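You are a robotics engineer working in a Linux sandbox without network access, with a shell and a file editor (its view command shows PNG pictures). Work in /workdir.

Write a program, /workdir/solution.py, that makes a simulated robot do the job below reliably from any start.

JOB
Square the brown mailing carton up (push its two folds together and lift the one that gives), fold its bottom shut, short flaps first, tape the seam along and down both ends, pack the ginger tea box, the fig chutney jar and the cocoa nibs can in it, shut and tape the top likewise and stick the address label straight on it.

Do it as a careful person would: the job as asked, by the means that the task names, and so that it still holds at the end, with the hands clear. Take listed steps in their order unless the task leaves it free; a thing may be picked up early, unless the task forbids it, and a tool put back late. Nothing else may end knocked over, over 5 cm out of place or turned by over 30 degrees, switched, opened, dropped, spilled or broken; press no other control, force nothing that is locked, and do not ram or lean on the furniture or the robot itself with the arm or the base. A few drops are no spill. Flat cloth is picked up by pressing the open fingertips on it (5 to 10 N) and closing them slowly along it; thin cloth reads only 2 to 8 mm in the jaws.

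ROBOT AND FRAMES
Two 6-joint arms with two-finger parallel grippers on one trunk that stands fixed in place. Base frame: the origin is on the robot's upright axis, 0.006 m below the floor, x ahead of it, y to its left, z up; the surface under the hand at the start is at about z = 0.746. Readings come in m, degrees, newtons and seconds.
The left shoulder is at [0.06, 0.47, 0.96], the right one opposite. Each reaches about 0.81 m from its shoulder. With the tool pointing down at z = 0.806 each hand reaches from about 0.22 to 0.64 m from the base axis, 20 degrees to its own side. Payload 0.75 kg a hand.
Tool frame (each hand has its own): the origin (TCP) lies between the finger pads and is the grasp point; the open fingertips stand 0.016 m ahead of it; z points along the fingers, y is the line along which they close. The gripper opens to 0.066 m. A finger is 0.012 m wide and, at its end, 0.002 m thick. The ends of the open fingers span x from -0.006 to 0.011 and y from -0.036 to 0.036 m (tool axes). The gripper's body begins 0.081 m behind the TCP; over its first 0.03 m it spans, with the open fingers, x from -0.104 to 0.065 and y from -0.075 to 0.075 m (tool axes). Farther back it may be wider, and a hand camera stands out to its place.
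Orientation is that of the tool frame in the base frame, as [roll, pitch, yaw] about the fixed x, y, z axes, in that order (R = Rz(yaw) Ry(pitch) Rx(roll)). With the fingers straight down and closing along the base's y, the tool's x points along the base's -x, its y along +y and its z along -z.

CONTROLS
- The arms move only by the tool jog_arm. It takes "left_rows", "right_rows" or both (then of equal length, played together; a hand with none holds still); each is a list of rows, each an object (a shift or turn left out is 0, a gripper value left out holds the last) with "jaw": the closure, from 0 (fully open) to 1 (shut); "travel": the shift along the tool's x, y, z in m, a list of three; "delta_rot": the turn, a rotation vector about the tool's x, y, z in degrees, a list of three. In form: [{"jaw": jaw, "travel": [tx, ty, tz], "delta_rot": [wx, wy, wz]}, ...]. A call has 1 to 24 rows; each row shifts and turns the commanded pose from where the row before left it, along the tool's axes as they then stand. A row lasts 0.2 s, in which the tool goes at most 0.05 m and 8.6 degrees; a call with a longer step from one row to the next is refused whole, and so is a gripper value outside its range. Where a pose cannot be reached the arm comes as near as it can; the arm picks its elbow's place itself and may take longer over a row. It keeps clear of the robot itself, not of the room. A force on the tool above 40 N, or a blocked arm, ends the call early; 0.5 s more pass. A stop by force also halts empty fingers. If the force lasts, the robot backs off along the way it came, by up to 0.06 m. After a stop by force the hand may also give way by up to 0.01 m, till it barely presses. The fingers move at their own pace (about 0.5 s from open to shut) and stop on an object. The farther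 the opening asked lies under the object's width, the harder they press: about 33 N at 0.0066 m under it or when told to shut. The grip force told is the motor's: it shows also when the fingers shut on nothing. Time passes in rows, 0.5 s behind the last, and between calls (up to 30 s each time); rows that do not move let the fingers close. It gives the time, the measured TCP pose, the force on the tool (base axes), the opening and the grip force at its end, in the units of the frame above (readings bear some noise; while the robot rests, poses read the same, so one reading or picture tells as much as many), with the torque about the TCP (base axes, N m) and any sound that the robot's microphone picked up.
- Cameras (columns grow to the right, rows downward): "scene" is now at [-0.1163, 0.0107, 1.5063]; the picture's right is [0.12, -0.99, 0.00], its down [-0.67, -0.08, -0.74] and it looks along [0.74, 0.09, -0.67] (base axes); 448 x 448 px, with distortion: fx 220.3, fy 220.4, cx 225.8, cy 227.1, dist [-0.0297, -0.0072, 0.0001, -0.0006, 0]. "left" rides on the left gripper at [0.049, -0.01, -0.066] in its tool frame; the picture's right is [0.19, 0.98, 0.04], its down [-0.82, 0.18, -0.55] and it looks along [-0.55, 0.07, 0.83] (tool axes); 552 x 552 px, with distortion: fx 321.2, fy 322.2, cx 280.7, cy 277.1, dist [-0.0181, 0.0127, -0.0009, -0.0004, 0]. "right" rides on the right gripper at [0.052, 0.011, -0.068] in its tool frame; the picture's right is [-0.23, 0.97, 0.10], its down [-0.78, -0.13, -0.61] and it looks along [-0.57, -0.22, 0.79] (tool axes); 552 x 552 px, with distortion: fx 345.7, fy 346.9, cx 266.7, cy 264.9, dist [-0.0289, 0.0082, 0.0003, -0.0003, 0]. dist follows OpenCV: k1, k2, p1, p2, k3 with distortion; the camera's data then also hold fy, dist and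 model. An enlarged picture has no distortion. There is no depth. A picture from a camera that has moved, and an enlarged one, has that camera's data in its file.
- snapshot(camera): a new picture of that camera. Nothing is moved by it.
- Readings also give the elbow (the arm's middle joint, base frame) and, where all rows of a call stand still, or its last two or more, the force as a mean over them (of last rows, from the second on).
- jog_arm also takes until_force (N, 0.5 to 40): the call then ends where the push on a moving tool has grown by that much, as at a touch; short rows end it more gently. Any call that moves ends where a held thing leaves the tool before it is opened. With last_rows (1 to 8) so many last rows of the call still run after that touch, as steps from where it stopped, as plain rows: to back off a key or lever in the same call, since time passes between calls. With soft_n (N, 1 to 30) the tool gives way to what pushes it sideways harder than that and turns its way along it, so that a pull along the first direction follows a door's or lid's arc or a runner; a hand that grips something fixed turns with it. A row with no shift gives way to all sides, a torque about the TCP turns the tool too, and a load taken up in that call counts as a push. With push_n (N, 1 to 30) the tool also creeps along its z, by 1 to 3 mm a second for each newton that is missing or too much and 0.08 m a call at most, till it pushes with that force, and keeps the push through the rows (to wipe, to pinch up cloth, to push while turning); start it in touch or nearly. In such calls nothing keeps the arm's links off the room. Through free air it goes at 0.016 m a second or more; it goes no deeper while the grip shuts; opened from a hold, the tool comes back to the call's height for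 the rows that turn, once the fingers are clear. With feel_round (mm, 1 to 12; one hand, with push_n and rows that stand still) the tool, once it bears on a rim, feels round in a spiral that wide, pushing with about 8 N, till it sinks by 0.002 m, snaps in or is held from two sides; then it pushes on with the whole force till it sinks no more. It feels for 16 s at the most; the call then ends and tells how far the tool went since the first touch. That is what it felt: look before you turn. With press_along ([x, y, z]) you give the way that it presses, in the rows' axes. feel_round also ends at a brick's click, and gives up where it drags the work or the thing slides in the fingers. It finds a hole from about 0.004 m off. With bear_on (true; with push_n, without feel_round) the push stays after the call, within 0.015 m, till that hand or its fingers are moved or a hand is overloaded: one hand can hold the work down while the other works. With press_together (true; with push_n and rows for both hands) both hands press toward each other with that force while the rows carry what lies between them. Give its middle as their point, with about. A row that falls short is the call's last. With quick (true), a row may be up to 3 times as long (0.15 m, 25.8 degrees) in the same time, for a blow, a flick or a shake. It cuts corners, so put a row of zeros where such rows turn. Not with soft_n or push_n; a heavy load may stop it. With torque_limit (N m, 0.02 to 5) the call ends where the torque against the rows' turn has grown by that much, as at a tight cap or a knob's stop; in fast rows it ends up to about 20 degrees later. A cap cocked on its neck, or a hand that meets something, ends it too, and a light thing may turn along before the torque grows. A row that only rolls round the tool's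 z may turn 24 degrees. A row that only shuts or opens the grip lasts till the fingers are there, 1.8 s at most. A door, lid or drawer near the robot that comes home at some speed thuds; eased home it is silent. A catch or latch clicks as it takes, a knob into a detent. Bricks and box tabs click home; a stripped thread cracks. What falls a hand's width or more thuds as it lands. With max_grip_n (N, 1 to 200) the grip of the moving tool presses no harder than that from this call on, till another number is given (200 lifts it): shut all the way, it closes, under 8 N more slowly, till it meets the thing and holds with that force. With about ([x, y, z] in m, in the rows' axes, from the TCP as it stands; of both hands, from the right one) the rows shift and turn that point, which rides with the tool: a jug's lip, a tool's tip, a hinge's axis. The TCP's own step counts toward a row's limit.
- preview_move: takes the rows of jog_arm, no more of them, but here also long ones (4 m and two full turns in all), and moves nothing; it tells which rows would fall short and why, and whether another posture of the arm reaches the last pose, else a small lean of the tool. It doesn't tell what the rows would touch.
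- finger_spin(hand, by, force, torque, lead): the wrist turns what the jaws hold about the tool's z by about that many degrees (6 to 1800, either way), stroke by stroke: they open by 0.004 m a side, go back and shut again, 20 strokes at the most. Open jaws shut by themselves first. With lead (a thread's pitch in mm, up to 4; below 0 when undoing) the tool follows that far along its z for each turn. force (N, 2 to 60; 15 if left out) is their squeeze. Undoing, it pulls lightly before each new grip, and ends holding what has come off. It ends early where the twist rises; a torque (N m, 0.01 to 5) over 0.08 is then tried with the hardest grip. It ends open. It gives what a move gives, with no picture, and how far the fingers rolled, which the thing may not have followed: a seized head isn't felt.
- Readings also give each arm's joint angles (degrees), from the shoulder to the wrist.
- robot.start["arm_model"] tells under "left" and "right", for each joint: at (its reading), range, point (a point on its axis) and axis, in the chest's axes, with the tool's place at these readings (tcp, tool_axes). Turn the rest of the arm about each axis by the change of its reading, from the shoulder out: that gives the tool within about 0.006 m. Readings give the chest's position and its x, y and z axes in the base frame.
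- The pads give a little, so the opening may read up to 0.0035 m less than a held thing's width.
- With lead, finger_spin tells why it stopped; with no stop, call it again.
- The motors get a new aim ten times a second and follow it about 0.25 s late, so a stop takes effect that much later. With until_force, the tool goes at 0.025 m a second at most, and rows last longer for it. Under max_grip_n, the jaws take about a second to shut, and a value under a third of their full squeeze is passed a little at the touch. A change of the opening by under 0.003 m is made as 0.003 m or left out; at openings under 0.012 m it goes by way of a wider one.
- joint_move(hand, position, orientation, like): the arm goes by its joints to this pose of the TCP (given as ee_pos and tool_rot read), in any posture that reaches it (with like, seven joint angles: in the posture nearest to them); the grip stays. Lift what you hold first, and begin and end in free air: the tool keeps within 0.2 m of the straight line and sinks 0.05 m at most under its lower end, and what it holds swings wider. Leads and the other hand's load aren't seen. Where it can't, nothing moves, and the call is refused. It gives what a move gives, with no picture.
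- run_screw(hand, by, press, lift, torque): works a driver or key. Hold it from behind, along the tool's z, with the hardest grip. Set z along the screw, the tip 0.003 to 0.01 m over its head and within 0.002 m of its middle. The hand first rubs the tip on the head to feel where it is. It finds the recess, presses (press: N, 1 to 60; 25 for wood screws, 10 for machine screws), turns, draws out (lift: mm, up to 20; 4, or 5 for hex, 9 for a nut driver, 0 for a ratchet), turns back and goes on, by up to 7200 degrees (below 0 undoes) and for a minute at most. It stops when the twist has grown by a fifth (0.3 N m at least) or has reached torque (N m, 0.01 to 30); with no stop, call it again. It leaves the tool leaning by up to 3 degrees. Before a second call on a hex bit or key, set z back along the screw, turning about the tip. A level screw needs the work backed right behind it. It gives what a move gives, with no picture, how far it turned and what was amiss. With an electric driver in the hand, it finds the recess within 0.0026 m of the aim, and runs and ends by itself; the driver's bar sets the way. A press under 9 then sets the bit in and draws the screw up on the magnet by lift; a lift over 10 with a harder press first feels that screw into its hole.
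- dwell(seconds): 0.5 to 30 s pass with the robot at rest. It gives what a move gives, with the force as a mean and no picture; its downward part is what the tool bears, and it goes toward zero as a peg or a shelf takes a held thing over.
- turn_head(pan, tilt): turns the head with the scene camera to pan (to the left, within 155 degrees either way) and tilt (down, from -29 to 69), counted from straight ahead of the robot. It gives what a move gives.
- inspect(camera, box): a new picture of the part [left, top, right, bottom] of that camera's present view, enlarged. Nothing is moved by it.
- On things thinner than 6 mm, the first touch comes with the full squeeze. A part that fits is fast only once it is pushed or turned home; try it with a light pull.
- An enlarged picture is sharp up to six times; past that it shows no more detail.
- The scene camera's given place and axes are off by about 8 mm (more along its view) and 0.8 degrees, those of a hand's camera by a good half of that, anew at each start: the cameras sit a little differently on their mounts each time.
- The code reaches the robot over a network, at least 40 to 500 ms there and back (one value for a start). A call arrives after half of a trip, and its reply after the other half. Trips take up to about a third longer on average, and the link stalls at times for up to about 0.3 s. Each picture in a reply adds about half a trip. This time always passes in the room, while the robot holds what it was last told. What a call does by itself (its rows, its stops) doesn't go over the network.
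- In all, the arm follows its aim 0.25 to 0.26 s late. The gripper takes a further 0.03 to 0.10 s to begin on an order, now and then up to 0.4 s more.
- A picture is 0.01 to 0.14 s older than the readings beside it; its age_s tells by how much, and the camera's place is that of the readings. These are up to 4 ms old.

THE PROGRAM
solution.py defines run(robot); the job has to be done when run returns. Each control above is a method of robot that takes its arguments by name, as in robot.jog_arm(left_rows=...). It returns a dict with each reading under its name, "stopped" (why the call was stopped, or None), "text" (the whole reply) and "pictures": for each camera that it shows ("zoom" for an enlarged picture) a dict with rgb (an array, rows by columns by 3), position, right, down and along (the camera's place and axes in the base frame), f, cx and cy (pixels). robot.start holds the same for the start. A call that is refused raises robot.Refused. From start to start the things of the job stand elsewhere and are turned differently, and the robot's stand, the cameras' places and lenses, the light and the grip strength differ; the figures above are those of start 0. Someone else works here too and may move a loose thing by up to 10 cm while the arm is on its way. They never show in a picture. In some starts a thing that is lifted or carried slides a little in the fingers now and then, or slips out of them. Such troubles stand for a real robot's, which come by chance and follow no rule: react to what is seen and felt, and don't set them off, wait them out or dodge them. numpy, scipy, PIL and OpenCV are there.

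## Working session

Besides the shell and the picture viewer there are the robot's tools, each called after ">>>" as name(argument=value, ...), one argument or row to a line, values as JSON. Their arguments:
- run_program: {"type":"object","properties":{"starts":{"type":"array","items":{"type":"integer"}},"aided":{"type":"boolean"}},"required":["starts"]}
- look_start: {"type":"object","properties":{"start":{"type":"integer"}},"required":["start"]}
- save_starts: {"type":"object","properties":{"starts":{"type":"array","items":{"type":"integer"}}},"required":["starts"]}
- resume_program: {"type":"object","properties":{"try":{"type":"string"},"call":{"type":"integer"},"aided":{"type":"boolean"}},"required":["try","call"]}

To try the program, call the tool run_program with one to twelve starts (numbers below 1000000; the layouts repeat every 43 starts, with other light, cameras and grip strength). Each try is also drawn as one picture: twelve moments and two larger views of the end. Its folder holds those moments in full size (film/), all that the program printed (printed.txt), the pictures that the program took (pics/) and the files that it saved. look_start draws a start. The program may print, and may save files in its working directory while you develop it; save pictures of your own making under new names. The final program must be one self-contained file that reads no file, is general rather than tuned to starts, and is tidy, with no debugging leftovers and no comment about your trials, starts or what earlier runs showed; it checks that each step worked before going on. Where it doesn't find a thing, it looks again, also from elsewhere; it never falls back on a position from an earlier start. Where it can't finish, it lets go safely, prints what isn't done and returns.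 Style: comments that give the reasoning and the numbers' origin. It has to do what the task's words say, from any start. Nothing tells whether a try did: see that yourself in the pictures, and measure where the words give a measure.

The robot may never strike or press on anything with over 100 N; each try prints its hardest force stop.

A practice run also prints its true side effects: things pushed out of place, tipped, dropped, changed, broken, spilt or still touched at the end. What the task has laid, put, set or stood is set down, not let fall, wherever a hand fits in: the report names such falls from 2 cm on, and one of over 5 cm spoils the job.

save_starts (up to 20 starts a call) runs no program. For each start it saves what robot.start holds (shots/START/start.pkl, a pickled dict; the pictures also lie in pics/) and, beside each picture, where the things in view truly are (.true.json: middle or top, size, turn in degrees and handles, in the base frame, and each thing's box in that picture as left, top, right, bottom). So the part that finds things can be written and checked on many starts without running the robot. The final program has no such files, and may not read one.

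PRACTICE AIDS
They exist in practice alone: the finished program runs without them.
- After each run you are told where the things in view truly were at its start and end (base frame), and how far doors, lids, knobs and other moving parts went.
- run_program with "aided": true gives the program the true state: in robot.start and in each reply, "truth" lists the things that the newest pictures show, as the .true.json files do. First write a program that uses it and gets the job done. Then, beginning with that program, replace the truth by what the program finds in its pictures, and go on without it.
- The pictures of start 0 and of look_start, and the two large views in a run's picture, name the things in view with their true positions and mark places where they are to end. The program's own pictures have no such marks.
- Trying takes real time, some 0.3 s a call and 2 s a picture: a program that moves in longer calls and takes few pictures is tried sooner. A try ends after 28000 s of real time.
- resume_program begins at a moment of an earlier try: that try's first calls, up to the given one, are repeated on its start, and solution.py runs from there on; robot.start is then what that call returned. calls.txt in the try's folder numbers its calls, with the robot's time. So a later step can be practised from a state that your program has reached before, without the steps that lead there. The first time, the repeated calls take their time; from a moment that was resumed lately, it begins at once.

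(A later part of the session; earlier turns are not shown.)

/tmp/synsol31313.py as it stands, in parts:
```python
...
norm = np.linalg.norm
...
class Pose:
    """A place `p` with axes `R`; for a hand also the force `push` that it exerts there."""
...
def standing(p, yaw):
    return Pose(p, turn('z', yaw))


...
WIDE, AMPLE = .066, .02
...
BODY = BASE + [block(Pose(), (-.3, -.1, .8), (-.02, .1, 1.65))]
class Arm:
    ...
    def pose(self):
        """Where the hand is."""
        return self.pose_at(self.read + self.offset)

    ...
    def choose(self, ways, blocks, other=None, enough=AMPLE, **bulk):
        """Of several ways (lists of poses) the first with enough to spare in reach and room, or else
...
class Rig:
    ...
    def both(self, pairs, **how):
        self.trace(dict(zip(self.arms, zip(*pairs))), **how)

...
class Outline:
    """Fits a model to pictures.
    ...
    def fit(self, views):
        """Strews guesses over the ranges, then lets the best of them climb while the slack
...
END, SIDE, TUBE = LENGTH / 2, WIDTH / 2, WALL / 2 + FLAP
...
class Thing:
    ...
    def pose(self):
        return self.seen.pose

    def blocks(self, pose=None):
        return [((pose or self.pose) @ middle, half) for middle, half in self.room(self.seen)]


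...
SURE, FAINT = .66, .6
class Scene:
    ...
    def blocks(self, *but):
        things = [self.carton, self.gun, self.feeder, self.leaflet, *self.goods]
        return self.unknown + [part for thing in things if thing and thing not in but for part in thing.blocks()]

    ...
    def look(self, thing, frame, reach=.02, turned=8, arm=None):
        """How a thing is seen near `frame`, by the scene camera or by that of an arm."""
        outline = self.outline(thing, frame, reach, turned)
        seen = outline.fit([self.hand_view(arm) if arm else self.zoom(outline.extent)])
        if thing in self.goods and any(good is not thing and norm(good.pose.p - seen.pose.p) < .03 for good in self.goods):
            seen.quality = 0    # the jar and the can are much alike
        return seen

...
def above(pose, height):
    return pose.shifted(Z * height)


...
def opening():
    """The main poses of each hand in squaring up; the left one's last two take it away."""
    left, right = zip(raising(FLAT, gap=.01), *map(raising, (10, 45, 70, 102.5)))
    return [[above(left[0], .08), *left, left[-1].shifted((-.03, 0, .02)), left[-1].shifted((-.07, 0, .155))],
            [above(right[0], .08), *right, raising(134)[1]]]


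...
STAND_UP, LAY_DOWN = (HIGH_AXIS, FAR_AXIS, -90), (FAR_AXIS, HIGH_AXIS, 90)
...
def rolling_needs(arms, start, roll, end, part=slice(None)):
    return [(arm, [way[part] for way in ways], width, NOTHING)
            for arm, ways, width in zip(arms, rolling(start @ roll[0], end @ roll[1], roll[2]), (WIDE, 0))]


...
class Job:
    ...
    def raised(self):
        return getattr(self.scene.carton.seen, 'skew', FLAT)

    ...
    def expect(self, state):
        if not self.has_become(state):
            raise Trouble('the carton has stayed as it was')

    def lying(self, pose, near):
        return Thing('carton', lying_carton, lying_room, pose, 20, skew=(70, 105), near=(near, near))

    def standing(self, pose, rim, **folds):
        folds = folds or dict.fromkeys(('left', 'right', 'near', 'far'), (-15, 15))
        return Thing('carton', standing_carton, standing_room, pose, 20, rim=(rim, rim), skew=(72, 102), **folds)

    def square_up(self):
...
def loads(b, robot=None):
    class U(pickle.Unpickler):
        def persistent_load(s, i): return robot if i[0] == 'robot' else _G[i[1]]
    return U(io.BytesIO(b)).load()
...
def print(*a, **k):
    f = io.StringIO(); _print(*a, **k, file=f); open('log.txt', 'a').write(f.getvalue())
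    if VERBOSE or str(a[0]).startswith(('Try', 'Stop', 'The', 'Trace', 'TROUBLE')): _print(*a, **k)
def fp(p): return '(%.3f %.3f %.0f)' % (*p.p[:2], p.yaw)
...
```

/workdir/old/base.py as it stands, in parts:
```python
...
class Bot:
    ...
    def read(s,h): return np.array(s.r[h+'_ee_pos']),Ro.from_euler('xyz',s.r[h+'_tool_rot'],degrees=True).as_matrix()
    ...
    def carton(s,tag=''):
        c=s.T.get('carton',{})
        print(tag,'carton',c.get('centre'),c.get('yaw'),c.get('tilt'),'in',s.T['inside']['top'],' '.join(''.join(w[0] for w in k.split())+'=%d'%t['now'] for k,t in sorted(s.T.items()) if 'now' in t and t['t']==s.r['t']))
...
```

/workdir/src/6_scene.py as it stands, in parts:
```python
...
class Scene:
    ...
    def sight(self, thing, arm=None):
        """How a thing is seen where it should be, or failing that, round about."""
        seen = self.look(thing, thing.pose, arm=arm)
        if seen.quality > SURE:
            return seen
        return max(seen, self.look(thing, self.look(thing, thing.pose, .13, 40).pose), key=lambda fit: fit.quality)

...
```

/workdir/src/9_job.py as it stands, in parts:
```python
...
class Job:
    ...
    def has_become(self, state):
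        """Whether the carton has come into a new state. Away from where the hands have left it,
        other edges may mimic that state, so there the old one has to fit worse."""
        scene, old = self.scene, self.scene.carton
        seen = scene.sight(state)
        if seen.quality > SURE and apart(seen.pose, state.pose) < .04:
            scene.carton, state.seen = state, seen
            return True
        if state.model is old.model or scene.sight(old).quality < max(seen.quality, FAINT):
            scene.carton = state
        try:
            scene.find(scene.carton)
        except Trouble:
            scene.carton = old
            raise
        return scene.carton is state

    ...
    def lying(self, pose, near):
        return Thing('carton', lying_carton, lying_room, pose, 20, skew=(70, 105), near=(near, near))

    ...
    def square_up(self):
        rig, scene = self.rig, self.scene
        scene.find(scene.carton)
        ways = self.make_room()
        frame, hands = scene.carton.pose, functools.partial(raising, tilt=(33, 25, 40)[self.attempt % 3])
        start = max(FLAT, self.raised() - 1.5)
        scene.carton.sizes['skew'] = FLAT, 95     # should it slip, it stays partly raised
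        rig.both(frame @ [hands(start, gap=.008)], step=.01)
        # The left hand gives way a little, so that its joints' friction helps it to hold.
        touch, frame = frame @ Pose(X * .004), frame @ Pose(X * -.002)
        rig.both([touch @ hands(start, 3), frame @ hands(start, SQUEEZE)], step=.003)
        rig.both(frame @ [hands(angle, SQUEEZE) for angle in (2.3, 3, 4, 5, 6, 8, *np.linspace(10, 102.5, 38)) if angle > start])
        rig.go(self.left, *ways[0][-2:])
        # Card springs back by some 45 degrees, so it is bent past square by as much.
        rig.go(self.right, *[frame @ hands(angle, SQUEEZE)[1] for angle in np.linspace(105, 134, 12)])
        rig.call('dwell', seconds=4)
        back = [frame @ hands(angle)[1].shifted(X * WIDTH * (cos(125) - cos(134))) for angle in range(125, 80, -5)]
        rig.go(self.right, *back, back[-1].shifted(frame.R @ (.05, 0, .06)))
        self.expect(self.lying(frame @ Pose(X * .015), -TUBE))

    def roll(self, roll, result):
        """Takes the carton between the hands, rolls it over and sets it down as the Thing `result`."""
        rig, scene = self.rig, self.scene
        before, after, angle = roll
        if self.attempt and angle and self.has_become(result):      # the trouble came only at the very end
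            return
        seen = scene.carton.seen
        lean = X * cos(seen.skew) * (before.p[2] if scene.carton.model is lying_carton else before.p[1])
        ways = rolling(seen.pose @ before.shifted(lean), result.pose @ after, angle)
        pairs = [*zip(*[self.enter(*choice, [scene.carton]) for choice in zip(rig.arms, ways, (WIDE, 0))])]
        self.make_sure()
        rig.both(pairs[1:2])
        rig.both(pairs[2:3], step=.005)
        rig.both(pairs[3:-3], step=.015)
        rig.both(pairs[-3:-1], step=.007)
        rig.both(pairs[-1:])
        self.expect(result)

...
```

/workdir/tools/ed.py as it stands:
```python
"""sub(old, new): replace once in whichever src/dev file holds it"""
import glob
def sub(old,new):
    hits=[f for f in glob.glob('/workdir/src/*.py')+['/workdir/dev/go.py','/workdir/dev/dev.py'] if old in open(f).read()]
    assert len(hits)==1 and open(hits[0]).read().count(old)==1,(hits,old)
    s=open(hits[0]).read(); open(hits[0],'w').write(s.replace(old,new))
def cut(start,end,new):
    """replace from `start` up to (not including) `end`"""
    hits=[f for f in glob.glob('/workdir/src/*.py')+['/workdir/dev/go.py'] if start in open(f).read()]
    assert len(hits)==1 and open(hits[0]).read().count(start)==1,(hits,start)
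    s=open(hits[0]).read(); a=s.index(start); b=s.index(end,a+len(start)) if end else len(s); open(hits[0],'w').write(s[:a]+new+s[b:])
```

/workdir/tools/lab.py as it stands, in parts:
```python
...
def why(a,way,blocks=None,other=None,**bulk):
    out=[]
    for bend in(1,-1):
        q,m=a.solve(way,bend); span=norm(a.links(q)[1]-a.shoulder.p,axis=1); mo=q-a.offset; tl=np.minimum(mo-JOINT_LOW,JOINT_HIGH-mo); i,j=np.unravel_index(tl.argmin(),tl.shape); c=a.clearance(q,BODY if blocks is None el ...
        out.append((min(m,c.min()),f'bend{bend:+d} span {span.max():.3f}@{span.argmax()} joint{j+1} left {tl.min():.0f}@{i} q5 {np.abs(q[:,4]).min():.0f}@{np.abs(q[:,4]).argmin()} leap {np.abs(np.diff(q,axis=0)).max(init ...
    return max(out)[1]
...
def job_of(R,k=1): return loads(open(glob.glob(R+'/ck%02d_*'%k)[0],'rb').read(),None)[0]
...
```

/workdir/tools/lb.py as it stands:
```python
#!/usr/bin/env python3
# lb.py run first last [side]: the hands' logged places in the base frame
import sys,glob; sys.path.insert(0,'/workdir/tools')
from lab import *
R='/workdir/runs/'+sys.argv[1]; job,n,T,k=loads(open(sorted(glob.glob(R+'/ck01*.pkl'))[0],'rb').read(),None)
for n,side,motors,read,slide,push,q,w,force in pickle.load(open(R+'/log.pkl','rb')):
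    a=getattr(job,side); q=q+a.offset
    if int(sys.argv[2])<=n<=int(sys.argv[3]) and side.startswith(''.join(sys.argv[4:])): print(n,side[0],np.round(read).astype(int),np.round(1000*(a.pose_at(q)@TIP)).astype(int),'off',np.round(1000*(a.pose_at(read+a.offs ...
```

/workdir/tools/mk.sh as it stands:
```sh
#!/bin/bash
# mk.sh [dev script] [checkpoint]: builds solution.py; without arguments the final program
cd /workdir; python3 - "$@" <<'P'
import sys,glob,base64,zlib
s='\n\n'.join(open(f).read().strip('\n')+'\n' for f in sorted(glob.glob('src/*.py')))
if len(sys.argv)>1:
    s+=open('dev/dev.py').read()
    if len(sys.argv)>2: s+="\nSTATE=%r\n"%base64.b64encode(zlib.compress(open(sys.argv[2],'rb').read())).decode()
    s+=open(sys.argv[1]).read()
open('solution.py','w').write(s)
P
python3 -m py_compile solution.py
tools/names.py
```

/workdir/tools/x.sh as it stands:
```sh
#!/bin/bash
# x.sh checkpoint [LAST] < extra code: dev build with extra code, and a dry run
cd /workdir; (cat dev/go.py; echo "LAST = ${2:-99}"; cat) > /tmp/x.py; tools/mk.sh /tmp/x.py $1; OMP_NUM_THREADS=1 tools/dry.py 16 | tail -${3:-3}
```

```bash
cd /workdir && sed -n 95,168p src/3_pictures.py
```

```text
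        counts = np.ceil(130 * lengths / lengths.sum()).astype(int)
        self.sides = np.repeat(np.arange(len(counts)), counts)
        self.shares = np.concatenate([(np.arange(n) + .5) / n for n in counts if n])[:, None]

    def values(self, guesses):
        """Guesses run from -1 to 1 over each range."""
        return dict(zip(self.names, (self.middle + self.half * guesses).T))

    def corners(self, guesses, eye):
        sizes = self.values(guesses)
        away = (self.frame.p - eye) @ self.frame.R
        x, y, yaw = (np.reshape(sizes.pop(name, unset), (-1, 1))
                     for name, unset in (('x', 0), ('y', 0), ('yaw', atan2(away[1], away[0]))))
        lines = self.model(**sizes)
        local = np.empty((3, len(guesses), sum(len(line) for _, line in lines)))
        for k, corner in enumerate(corner for _, line in lines for corner in line):
            local[0, :, k], local[1, :, k], local[2, :, k] = corner
        u, v, w = local
        return lines, self.frame @ np.dstack([x + u * cos(yaw) - v * sin(yaw),
                                              y + u * sin(yaw) + v * cos(yaw), w])

    def score(self, view, guesses, slack, unseen):
        """For each guess, the share of its outline that lies within about `slack` of an edge,
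        less for wrong colours. Hidden parts count as poor, with the weight `unseen`."""
        pixels = view.project(self.corners(guesses, view.camera.p)[1])
        steps = np.diff(pixels, axis=1)
        weight, colours = np.ones(steps.shape[:2]), []
        for colour, closed, first, last in self.lines:
            points, runs = pixels[:, first:last], steps[:, first:last]
            if closed:
                area = (points[..., 1] * runs[..., 0] - points[..., 0] * runs[..., 1]).sum(1)
                weight[area < 0, first:last] = 0
            if colour:
                inside = .75 * points + .25 * points.mean(1, keepdims=True)
                colours.append(view.likeness(colour, inside[:, ::1 + (last - first) // 8]).mean(1))
        direction = np.rint(atan2(steps[..., 1], steps[..., 0]) * DIRECTIONS / 180).astype(int) % DIRECTIONS
        at = view.index(pixels[:, self.sides] + steps[:, self.sides] * self.shares)
        off = view.edges[(direction[:, self.sides], *at)] / np.float32(max(1.5, slack * view.scale(self.frame.p)))
        near, hidden = 1 / (1 + off ** 2), view.hidden[at]
        weight = weight[:, self.sides] * np.where(hidden, unseen, 1) + 1e-9
        share = (np.where(hidden, .3, (near[..., 0] + near[..., 1]) / 2) * weight).sum(1) / weight.sum(1)
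        return share - .4 * (1 - np.mean(colours or [1], 0))

    def fit(self, views):
        """Strews guesses over the ranges, then lets the best of them climb while the slack
        shrinks. Gives the pose, the sizes and the quality (0 to 1) of the winner."""
        def scores(guesses, slack, unseen=.5):
            return np.mean([self.score(view, guesses, slack, unseen) for view in views], 0)

        n = len(self.names)
        seen = np.hstack([view.project(self.corners(np.eye(n + 1, n) / 100, view.camera.p)[1])
                          / view.scale(self.frame.p) for view in views])
        moves = 100 * (seen[:-1] - seen[-1]).reshape(n, -1)

        def strides(slack):
            """Changes of a guess that move the outline by about the slack."""
            return np.linalg.cholesky(np.linalg.inv(moves @ moves.T / seen.shape[1] / slack ** 2 + np.eye(n)))

        slack = max(.006, norm(self.extent[0].std(0)) / 8)
        count = int(np.clip(np.prod(1.5 / np.diag(strides(slack))), 1000, 40000))
        guesses = self.dice.uniform(-1, 1, (count, n))
        marks = np.concatenate([scores(guesses[k:k + 1000], slack) for k in range(0, count, 1000)])
        for slack, keep in zip(np.geomspace(slack, .0004, 30), np.geomspace(80, 4, 30).astype(int)):
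            shape = (keep, 10 + 500 // keep, n)
            jumps = .6 * self.dice.standard_t(2, shape) * self.dice.integers(0, 2, shape)
            jumps[:, 0] = 0
            tries = np.clip(guesses[np.argsort(-marks)[:keep], None] + jumps @ strides(slack).T, -1, 1)
            marks = scores(tries.reshape(-1, n), slack).reshape(shape[:2])
            guesses, marks = tries[np.arange(keep), marks.argmax(1)], marks.max(1)
        self.best = guesses[[marks.argmax()]]
        sizes = self.values(self.best[0])
        x, y, yaw = (sizes.pop(name, 0) for name in ('x', 'y', 'yaw'))
        return SimpleNamespace(pose=self.frame @ standing((x, y, 0), yaw), **sizes,
                               quality=scores(self.best, .0025, unseen=.15)[0])
```

```bash
cd /workdir && sed -n 62,70p src/4_things.py; cat > /tmp/a.py <<'E'
exec(open('/workdir/tools/lab.py').read())
for R in sorted(glob.glob('runs/12[3-8]_start*')):
    try: F=loads(open(R+'/fits.pkl','rb').read())
    except Exception: continue
    k=0
    for n,model,frame,ranges,views,T in F:
        if model.__name__=='lying_carton' and ranges['near'][0]<-.1 and k<7 and 'left wall' in T:
            k+=1; o=[]
            for lo in (70,30):
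                s=Outline(model,frame,**{**ranges,'skew':(lo,105)}).fit(views); o.append('q%.2f %s %.0f'%(s.quality,fp(s.pose),s.skew))
            print(R[5:],n,'%.2f'%ranges['x'][1],*o,'true',T['carton']['centre'][:2],T['left wall']['now'],sep=' | ')
E
OMP_NUM_THREADS=1 python3 /tmp/a.py
```

```text
    left, right = shift - END, shift + END
    return [line((left, near, top), (-END, near, 0), (END, near, 0), (right, near, top)),
            face(*rectangle(left, right, near, TUBE, top)),
            face((-END, near, 0), (left, near, top), (left, TUBE, top), (-END, TUBE, 0))]


def skewed(lines, skew):
    return [line(*[(x + y * cos(skew), y, z) for x, y, z in corners]) for _, corners in lines]

127_start170 | 172 | 0.02 | q0.68 (0.491 -0.056 -80) 89 | q0.68 (0.492 -0.049 -82) 86 | true | [0.491, -0.042] | 82.5
127_start198 | 191 | 0.02 | q0.68 (0.390 -0.210 -76) 84 | q0.68 (0.390 -0.210 -76) 84 | true | [0.387, -0.204] | 80.3
128_start171 | 186 | 0.02 | q0.66 (0.334 -0.268 -95) 97 | q0.66 (0.334 -0.269 -95) 97 | true | [0.339, -0.215] | 74.2
128_start171 | 187 | 0.13 | q0.74 (0.342 -0.210 -94) 74 | q0.74 (0.342 -0.210 -94) 74 | true | [0.339, -0.215] | 74.2
128_start171 | 190 | 0.02 | q0.67 (0.334 -0.268 -95) 97 | q0.67 (0.334 -0.268 -95) 97 | true | [0.339, -0.215] | 74.2
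128_start171 | 199 | 0.02 | q0.67 (0.333 -0.271 -94) 97 | q0.66 (0.335 -0.268 -95) 97 | true | [0.339, -0.215] | 74.2
128_start171 | 208 | 0.02 | q0.43 (0.314 -0.286 -87) 100 | q0.43 (0.314 -0.286 -87) 100 | true | [0.309, -0.169] | 47.6
128_start171 | 209 | 0.13 | q0.64 (0.303 -0.297 -87) 104 | q0.78 (0.311 -0.167 -85) 48 | true | [0.309, -0.169] | 47.6
128_start171 | 210 | 0.02 | q0.62 (0.305 -0.296 -85) 105 | q0.62 (0.305 -0.296 -85) 104 | true | [0.309, -0.169] | 47.6
128_start223 | 171 | 0.02 | q0.67 (0.384 -0.212 -94) 85 | q0.67 (0.384 -0.212 -93) 85 | true | [0.377, -0.207] | 81.2
128_start238 | 183 | 0.02 | q0.75 (0.372 -0.216 -74) 85 | q0.75 (0.372 -0.216 -74) 85 | true | [0.368, -0.208] | 82.1
```

```bash
cd /workdir && cat > /tmp/e.py <<'E'
exec(open('/workdir/tools/ed.py').read())
sub('''        """How a thing is seen where it should be, or failing that, round about."""
        seen = self.look(thing, thing.pose, arm=arm)
        if seen.quality > SURE:
''','''        """How a thing is seen where it should be, or failing that, round about."""
        seen = self.look(thing, thing.pose, arm=arm)
        # A fit at the very edge of the range may have a better one beyond it.
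        if seen.quality > SURE and (arm or norm(seen.pose.p - thing.pose.p) < .015):
''')
sub('''            scene.carton = state
        try:
''','''            scene.carton, state.seen = state, seen if seen.quality > SURE else state.seen
        try:
''')
sub("skew=(70, 105), near","skew=(30, 105), near")
sub('''            return
        seen = scene.carton.seen
        lean''','''            return
        if roll is STAND_UP and self.raised() < 78:     # so far off square, the fingertips would slide
            self.square_up()
        seen = scene.carton.seen
        lean''')
sub('''        rig.both(frame @ [hands(start, gap=.008)], step=.01)
''','''        rig.both(frame @ [[above(pose, .03) for pose in hands(start, gap=.01)], hands(start, gap=.008)], step=.01)
''')
E
python3 /tmp/e.py; cat /tmp/synout.txt | tail -3; tools/x.sh runs/128_start171/ck02_190.pkl 3 6 <<'E'
def before(job, robot):
    job.expect(job.lying(standing((.334,-.25,job.scene.table),-94), -TUBE))
E
```

```text
378 21 -0.44 0.16 -15 289s 5 n=137 tape take_gun hover enter: the right hand has no room or no reach for its way Stopped in 4 tape the bottom the right hand has no room or no reach for its way
400 26 -0.53 0.33 -4 872s 5 n=351 label take_label enter: the left hand has no room or no reach for its way Stopped in 12 stick the label on the left arm cannot reach along its way
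116
  213 enter left 0.019 #0 [-59.  20.  92. -25.  23. -57.] ['<genexpr>', 'enter_carton']
  214 enter right 0.020 #0 [25. 11. 84.  0. 85.  7.] ['<genexpr>', 'enter_carton']
  224 enter left 0.014 #1 [-51.  40.  55. -31.  34. -51.] ['<genexpr>', 'enter_carton']
  225 enter right 0.020 #0 [ 51. -20. 124.  -0.  53. 122.] ['<genexpr>', 'enter_carton']
The end
== dry 16: 44 calls, 0 pics, sim 148 s, cpu 3 s
```

>>> resume_program(
  try="128_start171",
  call=190,
  aided=true,
)

```text
start 171: the program ran to its end; ended at 682 s after 152 calls; force stops 5, the hardest at 61 N; side effects: parcel right is still touched; parcel back is still touched; picture: runs/129_start171/film.png
truly, at the start (base frame, m): brown mailing carton middle [0.329, -0.336, 0.734], turned -115.0 degrees; ginger tea box middle [0.254, 0.011, 0.763], turned -128.0 degrees; brown mailing carton inside top [0.288, -0.317, 0.811], turned -115.0 degrees; fig chutney jar middle [0.321, -0.049, 0.765], turned -81.0 degrees; cocoa nibs can middle [0.343, 0.024, 0.768], turned -85.0 degrees; address label middle [0.451, -0.024, 0.807], turned -105.0 degrees; label feeder middle [0.476, -0.031, 0.77], turned -105.0 degrees; brown mailing carton back top flap middle [0.347, -0.509, 0.743], turned to 0.0 degrees (shut 90.0, open 0.0); brown mailing carton back wall middle [0.266, -0.472, 0.743], turned to 178.0 degrees (shut 90.0, open 0.0); brown mailing carton front top flap middle [0.409, -0.373, 0.734], turned to 0.0 degrees (shut 90.0, open 0.0); brown mailing carton left top flap middle [0.421, -0.339, 0.74], turned to 0.0 degrees (shut 90.0, open 0.0); brown mailing carton left wall middle [0.343, -0.304, 0.74], turned to 2.0 degrees (shut 90.0, open 0.0); brown mailing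 carton back bottom flap middle [0.186, -0.435, 0.743], turned to 0.0 degrees (shut 90.0, open 0.0); brown mailing carton front bottom flap middle [0.248, -0.299, 0.734], turned to 0.0 degrees (shut 90.0, open 0.0); brown mailing carton left bottom flap middle [0.266, -0.269, 0.74], turned to 0.0 degrees (shut 90.0, open 0.0); carton leaflet middle [0.644, -0.397, 0.865], turned -93.0 degrees
truly, at the end (base frame, m): brown mailing carton middle [0.368, -0.19, 0.734], turned -89.0 degrees; ginger tea box middle [0.391, 0.179, 0.763], turned 65.0 degrees; brown mailing carton inside top [0.324, -0.191, 0.811], turned -89.0 degrees; fig chutney jar middle [0.415, -0.741, 0.765], turned -28.0 degrees; cocoa nibs can middle [0.381, -0.642, 0.768], turned -143.0 degrees; address label middle [0.471, 0.08, 0.807], turned -115.0 degrees; brown mailing carton left wall middle [0.366, -0.08, 0.811], turned to 88.9 degrees (shut 90.0, open 0.0); brown mailing carton right wall middle [0.37, -0.303, 0.811], turned to 88.9 degrees (shut 90.0, open 0.0); brown mailing carton right top flap middle [0.455, -0.302, 0.811], turned to -0.5 degrees (shut 90.0, open 0.0); brown mailing carton left bottom flap middle [0.281, -0.081, 0.811], turned to 0.0 degrees (shut 90.0, open 0.0); brown mailing carton right bottom flap middle [0.285, -0.305, 0.811], turned to -0.0 degrees (shut 90.0, open 0.0); brown mailing carton back wall middle [0.368, -0.193, 0.888], turned to 91.1 degrees (shut 90.0, open 0.0); brown mailing carton front bottom flap middle [0.279, -0.192, 0.734], turned to 0.3 degrees (shut 90.0, open 0.0); brown mailing carton back top flap middle [0.457, -0.191, 0.887], turned to 1.3 degrees (shut 90.0, open 0.0); label feeder middle [0.494, 0.069, 0.77], turned -115.0 degrees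; brown mailing carton back bottom flap middle [0.28, -0.194, 0.888], turned to 0.1 degrees (shut 90.0, open 0.0)
truly, parts that move: brown mailing carton back top flap turns from 90 (shut) to 0 (open) degrees: 0 at the start, 0 to 7.1 on the way, 1.3 at the end; brown mailing carton back wall turns from 90 (shut) to 0 (open) degrees: 178 at the start, 52.2 to 178 on the way, 91.1 at the end; brown mailing carton front top flap turns from 90 (shut) to 0 (open) degrees: 0 at the start, 0 to 4.7 on the way, 0.9 at the end; brown mailing carton left top flap turns from 90 (shut) to 0 (open) degrees: 0 at the start, 0 to 0 on the way, 0 at the end; brown mailing carton left wall turns from 90 (shut) to 0 (open) degrees: 2 at the start, 2 to 127.8 on the way, 88.9 at the end; brown mailing carton back bottom flap turns from 90 (shut) to 0 (open) degrees: 0 at the start, 0 to 0.1 on the way, 0.1 at the end; brown mailing carton front bottom flap turns from 90 (shut) to 0 (open) degrees: 0 at the start, 0 to 0.3 on the way, 0.3 at the end; brown mailing carton left bottom flap turns from 90 (shut) to 0 (open) degrees: 0 at the start, 0 to 0 on the way, 0 at the end
t=10.1 near=2.3 far=-2.82
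        true tilt 0 yaw -86.0 mid [ 0.361 -0.189  0.809] rbf=-0
  328 look standing_carton q0.49 (0.311 -0.173 -87) moved [-1 -1] skew=92.3 left=12.8 right=10.5 near=6.53 far=-2.25
        true tilt 0 yaw -86.0 mid [ 0.361 -0.189  0.809] rbf=-0
  329 look lying_carton q0.81 (0.361 -0.169 -86) moved [ 4 11] skew=77.7
        true tilt 0 yaw -86.0 mid [ 0.361 -0.189  0.809] rbf=-0
  330 look lying_carton q0.82 (0.362 -0.169 -86) moved [ 4 11] skew=77.6
        true tilt 0 yaw -86.0 mid [ 0.361 -0.189  0.809] rbf=-0
  331 look lying_carton q0.82 (0.362 -0.170 -86) moved [0 0] skew=77.9
        true tilt 0 yaw -86.0 mid [ 0.361 -0.189  0.809] rbf=-0
  332 look tea_box q0.87 (0.399 0.184 64) moved [7 6] length=0.0799 width=0.0418 height=0.056 err [8 5] -1 [0.079, 0.042, 0.062]
  333 look can q0.95 (0.381 -0.642 -28) moved [-2  0] width=0.0512 height=0.0709 err [0 0] -0 [0.05, 0.05, 0.071]
  334 look jar q0.81 (0.414 -0.739 -37) moved [-3  2] width=0.0519 height=0.0674 err [-1  2] -0 [0.052, 0.052, 0.066]
  335 look feeder q0.81 (0.497 0.071 -115) moved [-1 -1]  err [3 2] -0 
  spot (0.342 -0.185 -83) 0.013 [] 0s
  335 enter left 0.010 #0 [-59.  55.  44. -11.  64.  34.] ['make_room', 'drag']
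  336 enter right 0.020 #0 [ 21.  12. 118.   0.  50.  21.] ['make_room', 'drag']
  338 look lying_carton q0.79 (0.361 -0.170 -86) moved [0 0] skew=75.3
        true tilt 0 yaw -86.0 mid [ 0.361 -0.192  0.808] bbf=0 btf=1 bw=104 fbf=0 ftf=1 lbf=0 ltf=0 lw=76 rbf=-0 rw=76
  339 look tea_box q0.89 (0.398 0.184 64) moved [7 6] length=0.0804 width=0.0418 height=0.0564 err [7 5] -1 [0.079, 0.042, 0.062]
  340 look can q0.95 (0.381 -0.642 -28) moved [-2  0] width=0.0512 height=0.071 err [0 0] -0 [0.05, 0.05, 0.071]
  341 look jar q0.82 (0.413 -0.739 -37) moved [-3  2] width=0.0522 height=0.0677 err [-2  2] -0 [0.052, 0.052, 0.066]
   TXT 342 stopped in row 7 (right hand): the force on the tool passed its limit at 61 N (the readings are from after the stop); the commanded pose is now the measured one
TROUBLE n=342 stand_up roll square_up make_room drag trace _logged_play play: a move was stopped: stopped in row 7 (right hand): the force on the tool passed its limit at 61 N (the readings are from after the stop); the commanded pose is now the measured one
Stopped in 2 stand it up a move was stopped: stopped in row 7 (right hand): the force on the tool passed its limit at 61 N (the readings are from after the stop); the commanded pose is now the measured one
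```

```bash
cd /workdir; grep -v "look tea\|look jar\|look can" runs/129_start171/log.txt | cut -c1-170 | head -30; cat > /tmp/a.py <<'E'
exec(open('/workdir/tools/lab.py').read())
j=job_of('runs/128_start171',2); s=j.scene
for fr in (standing((.346,-.211,s.table),-94),standing((.311,-.167,s.table),-85)):
  for a,w in zip(j.rig.arms,opening()): print(a.side,why(a,fr@w,BODY+s.blocks(s.carton),width=WIDE))
  for a,ws,w,l in rolling_needs(j.rig.arms, Pose(X * .015), STAND_UP, Pose(), slice(4)): print(a.side,a.choose(fr@ws,BODY+s.blocks(s.carton),width=w).margin)
E
python3 /tmp/a.py
```

```text
  191 look lying_carton q0.64 (0.333 -0.270 -94) moved [ -1 -20] skew=97.2
        true tilt 0 yaw -94.0 mid [ 0.338 -0.235  0.808] bbf=0 btf=0 bw=106 lbf=0 ltf=0 lw=74 rbf=-0 rtf=-0 rw=74
  192 look lying_carton q0.76 (0.341 -0.211 -94) moved [ 7 39] skew=74
        true tilt 0 yaw -94.0 mid [ 0.338 -0.235  0.808] bbf=0 btf=0 bw=106 ftf=0 lbf=0 ltf=0 lw=74 rbf=-0 rtf=-0 rw=74
  193 look lying_carton q0.77 (0.340 -0.211 -94) moved [0 0] skew=73.8
        true tilt 0 yaw -94.0 mid [ 0.338 -0.235  0.808] bbf=0 btf=0 bw=106 ftf=0 lbf=0 ltf=0 lw=74 rbf=-0 rtf=-0 rw=74
  194 look lying_carton q0.77 (0.340 -0.210 -94) moved [0 1] skew=73.8
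        true tilt 0 yaw -94.0 mid [ 0.338 -0.235  0.808] bbf=0 btf=0 bw=106 lbf=0 ltf=0 lw=74 rbf=-0 rtf=-0 rw=74
== 2 stand it up n=194 t=446
  198 look lying_carton q0.79 (0.340 -0.211 -94) moved [ 0 -1] skew=73.9
        true tilt 0 yaw -94.0 mid [ 0.338 -0.235  0.808] bbf=0 btf=0 bw=106 fbf=0 ftf=0 lbf=0 ltf=0 lw=74 rbf=-0 rtf=-0 rw=74
  202 look feeder q0.51 (0.501 0.058 -107) moved [-2  0]  err [2 2] -2 
  203 look feeder q0.48 (0.500 0.058 -108) moved [-3  0]  err [1 2] -3 
  204 look feeder q0.50 (0.501 0.058 -107) moved [1 0]  err [2 2] -2 
  208 look feeder q0.80 (0.502 0.059 -106) moved [-1  1]  err [3 2] -1 
  spot (0.340 -0.211 -94) 0.001 [] 0s
  208 enter left 0.001 #0 [-58.  50.  59. -18.  52.  45.] ['make_room', 'enter_carton']
  209 enter right 0.020 #0 [ -28.   11.  134.   37.   56. -140.] ['make_room', 'enter_carton']
  211 look lying_carton q0.76 (0.340 -0.210 -94) moved [0 0] skew=73.9
        true tilt 0 yaw -94.0 mid [ 0.338 -0.235  0.808] bbf=0 btf=0 bw=106 fbf=0 ftf=0 lbf=0 ltf=0 lw=74 rbf=-0 rtf=-0 rw=74
  226 look lying_carton q0.66 (0.346 -0.222 -96) moved [7 2] skew=92.2
        true tilt 0 yaw -94.0 mid [ 0.344 -0.208  0.81 ] bbf=0 btf=0 bw=99 fbf=0 ftf=0 lbf=0 ltf=0 lw=81 rbf=-0 rtf=-0 rw=81
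  227 look lying_carton q0.74 (0.346 -0.192 -94) moved [ 7 32] skew=80.4
        true tilt 0 yaw -94.0 mid [ 0.344 -0.208  0.81 ] bbf=0 btf=0 bw=99 lbf=0 ltf=0 lw=81 rbf=-0 rtf=-0 rw=81
  228 look lying_carton q0.78 (0.345 -0.191 -93) moved [0 0] skew=80.7
        true tilt 0 yaw -94.0 mid [ 0.344 -0.208  0.81 ] bbf=0 btf=0 bw=99 lbf=0 ltf=0 lw=81 rbf=-0 rtf=-0 rw=81
  228 enter left 0.013 #3 [-48.  36. 101.  54. -51.   2.] ['stand_up', 'roll']
   TXT 229 left hand out of reach, approached as far as the arm can: row 10 (row 10: the arm can't take that pose from this posture; short by 0.005 m and 3.0 degrees)
  231 enter right 0.020 #1 [ -19.   20.  131.   66.   91. -123.] ['stand_up', 'roll']
  233 look lying_carton q0.78 (0.345 -0.191 -93) moved [0 0] skew=80.7
left bend-1 span 0.565@2 joint4 left 7@0 q5 30@4 leap 38 clear -0.003@6
right bend-1 span 0.333@6 joint4 left 22@5 q5 39@6 leap 30 clear 0.036@1
left 0.02
right 0.02
left bend+1 span 0.493@2 joint6 left 20@6 q5 17@4 leap 73 clear 0.028@6
right bend-1 span 0.341@6 joint4 left 22@5 q5 40@6 leap 30 clear 0.054@1
left 0.02
right 0.02
```

```bash
cd /workdir && grep -v "look tea\|look jar\|look can" runs/129_start171/log.txt | cut -c1-170 | sed -n 31,50p; cp runs/128_start171/ck01* runs/129_start171/; tools/lb.py 129_start171 217 240 | cut -c1-130; grep -h "stand_up', 'roll" runs/12[1-8]*/log.txt | cut -c1-90; ls runs/129_start171/fit23* runs/129_start171/fit24*
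```

```text
        true tilt 0 yaw -94.0 mid [ 0.344 -0.208  0.81 ] bbf=0 btf=0 bw=99 lbf=0 ltf=0 lw=81 rbf=-0 rtf=-0 rw=81
   TXT 237 stopped in row 10 (right hand): the force on the tool passed its limit at 44 N (the readings are from after the stop); the commanded pose is now the measured o
TROUBLE n=237 stand_up roll both trace _logged_play play: a move was stopped: stopped in row 10 (right hand): the force on the tool passed its limit at 44 N (the readings
Trying again, as a move was stopped: stopped in row 10 (right hand): the force on the tool passed its limit at 44 N (the readings are from after the stop); the commanded 
  248 look standing_carton q0.37 (0.384 -0.220 -81) moved [ 19 -13] skew=74.4 left=-13 right=11 near=13.2 far=14.3
        true tilt 0 yaw -91.0 mid [ 0.35  -0.198  0.81 ] rbf=-0 rw=78
  249 look standing_carton q0.51 (0.260 -0.169 -92) moved [-105   38] skew=89 left=0.601 right=1.71 near=-11.6 far=11
        true tilt 0 yaw -91.0 mid [ 0.35  -0.198  0.81 ] rbf=-0 rw=78
  250 look standing_carton q0.55 (0.256 -0.169 -92) moved [-4  0] skew=87.6 left=0.902 right=2.01 near=-9.79 far=11.4
        true tilt 0 yaw -91.0 mid [ 0.35  -0.198  0.81 ] rbf=-0 rw=78
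  251 look lying_carton q0.80 (0.352 -0.179 -91) moved [ 7 12] skew=78.1
        true tilt 0 yaw -91.0 mid [ 0.35  -0.198  0.81 ] rbf=-0 rw=78
  252 look lying_carton q0.81 (0.352 -0.179 -91) moved [ 7 12] skew=78.1
        true tilt 0 yaw -91.0 mid [ 0.35  -0.198  0.81 ] rbf=-0 rw=78
  252 enter left 0.012 #3 [-48.  35. 104.  51. -51.   4.] ['stand_up', 'roll']
  254 enter right 0.020 #1 [ -16.   22.  127.   67.   92. -121.] ['stand_up', 'roll']
  256 look lying_carton q0.78 (0.351 -0.179 -91) moved [-1  0] skew=78
        true tilt 0 yaw -91.0 mid [ 0.35  -0.198  0.81 ] bbf=0 btf=2 bw=102 lbf=0 ltf=0 lw=78 rbf=-0 rtf=-0 rw=78
   TXT 260 stopped in row 11 (right hand): the force on the tool passed its limit at 40 N (the readings are from after the stop); the commanded pose is now the measured o
TROUBLE n=260 stand_up roll both trace _logged_play play: a move was stopped: stopped in row 11 (right hand): the force on the tool passed its limit at 40 N (the readings
219 l [-54  54  76 -60  29 100] [349 -88 735] off [-1 -1  2] P [ 0  0 -2] F [-7 10 10]
219 r [   4   -7  133   26   54 -101] [ 328 -375  884] off [0 0 2] P [0 0 0] F [ 3 -2  6]
220 l [-54  56  74 -59  29  98] [349 -94 735] off [-2  1 -2] P [ 0 -1 -3] F [ 12 -14  -7]
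220 r [   5   -6  134   27   52 -101] [ 329 -370  876] off [-1  0  0] P [ 0  1 -4] F [-5 -2  3]
221 l [-53  56  78 -83  31 124] [349 -95 736] off [-6 -4  0] P [ 0 -1 -3] F [  4 -10   6]
221 r [ 21  -3 129  26  48 -84] [ 334 -291  880] off [-2  1  4] P [ 0 -1 -4] F [-10  -3   8]
222 l [-47  30  95 -66  38 106] [353 -27 891] off [-1  1 -1] P [0 0 0] F [ 11 -10  -5]
223 r [ 30   7 126  29  39 -81] [ 338 -237  840] off [0 1 2] P [0 0 0] F [3 0 7]
225 r [  -2  -14  127   23   68 -101] [ 326 -406  943] off [-1  0  0] P [0 0 0] F [ 1  1 -9]
230 l [-48  31 100 -25   1  79] [455  26 849] off [0 0 0] P [0 0 0] F [0 0 0]
231 l [-48  36 101  60 -51   6] [356 -63 920] off [0 0 0] P [0 0 0] F [ 0 -2  4]
232 r [ -19   19  132   68   91 -127] [ 333 -353  919] off [ 0 -1  2] P [0 0 0] F [3 0 3]
234 l [-49  50  96  55 -56  15] [356 -73 830] off [1 1 0] P [0 0 0] F [-6  8  8]
234 r [ -17   37  130   70   85 -142] [ 333 -343  829] off [0 0 2] P [0 0 0] F [-8  1  6]
235 l [-52  51  91  54 -55  14] [355 -93 830] off [-10  -7   4] P [ 0 -8  0] F [-6 11  6]
235 r [ -13   37  131   74   84 -142] [ 335 -323  829] off [-3  4  2] P [0 8 0] F [  8  -3 -11]
236 l [-53  40  98  47 -50 -76] [354 -91 908] off [-2 -4  8] P [ 2 -8  2] F [ 4 -3  3]
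236 r [  -4   37   98   65  102 -114] [ 419 -312  907] off [-6  8  4] P [-2  8  2] F [-12   1   3]
237 l [-53  47  96  44 -55 -71] [352 -92 860] off [0 0 0] P [0 0 0] F [-6  8  2]
237 r [  -5   42   95   67  101 -120] [ 428 -307  887] off [0 0 0] P [0 0 0] F [11 -4  1]
238 r [  -7   37   93   66  105 -114] [ 436 -326  930] off [-1  3  4] P [0 0 0] F [-2  1 -6]
239 l [-52  38 102  46 -54 -74] [350 -72 902] off [ 0 -5 14] P [0 0 0] F [  6 -10  -9]
  222 enter right 0.006 #2 [ -4.   8. 148. -92. -79.  -6.] ['stand_up', 'roll']
  189 enter left 0.011 #3 [-55.  34. 104.  41. -47.  10.] ['stand_up', 'roll']
  225 enter right 0.006 #2 [ -5.   9. 146. -93. -80.  -5.] ['stand_up', 'roll']
runs/129_start171/fit233_lying_carton.jpg
runs/129_start171/fit245_tea_box.jpg
runs/129_start171/fit246_can.jpg
runs/129_start171/fit247_jar.jpg
runs/129_start171/fit248_standing_carton.jpg
runs/129_start171/fit249_standing_carton.jpg
```

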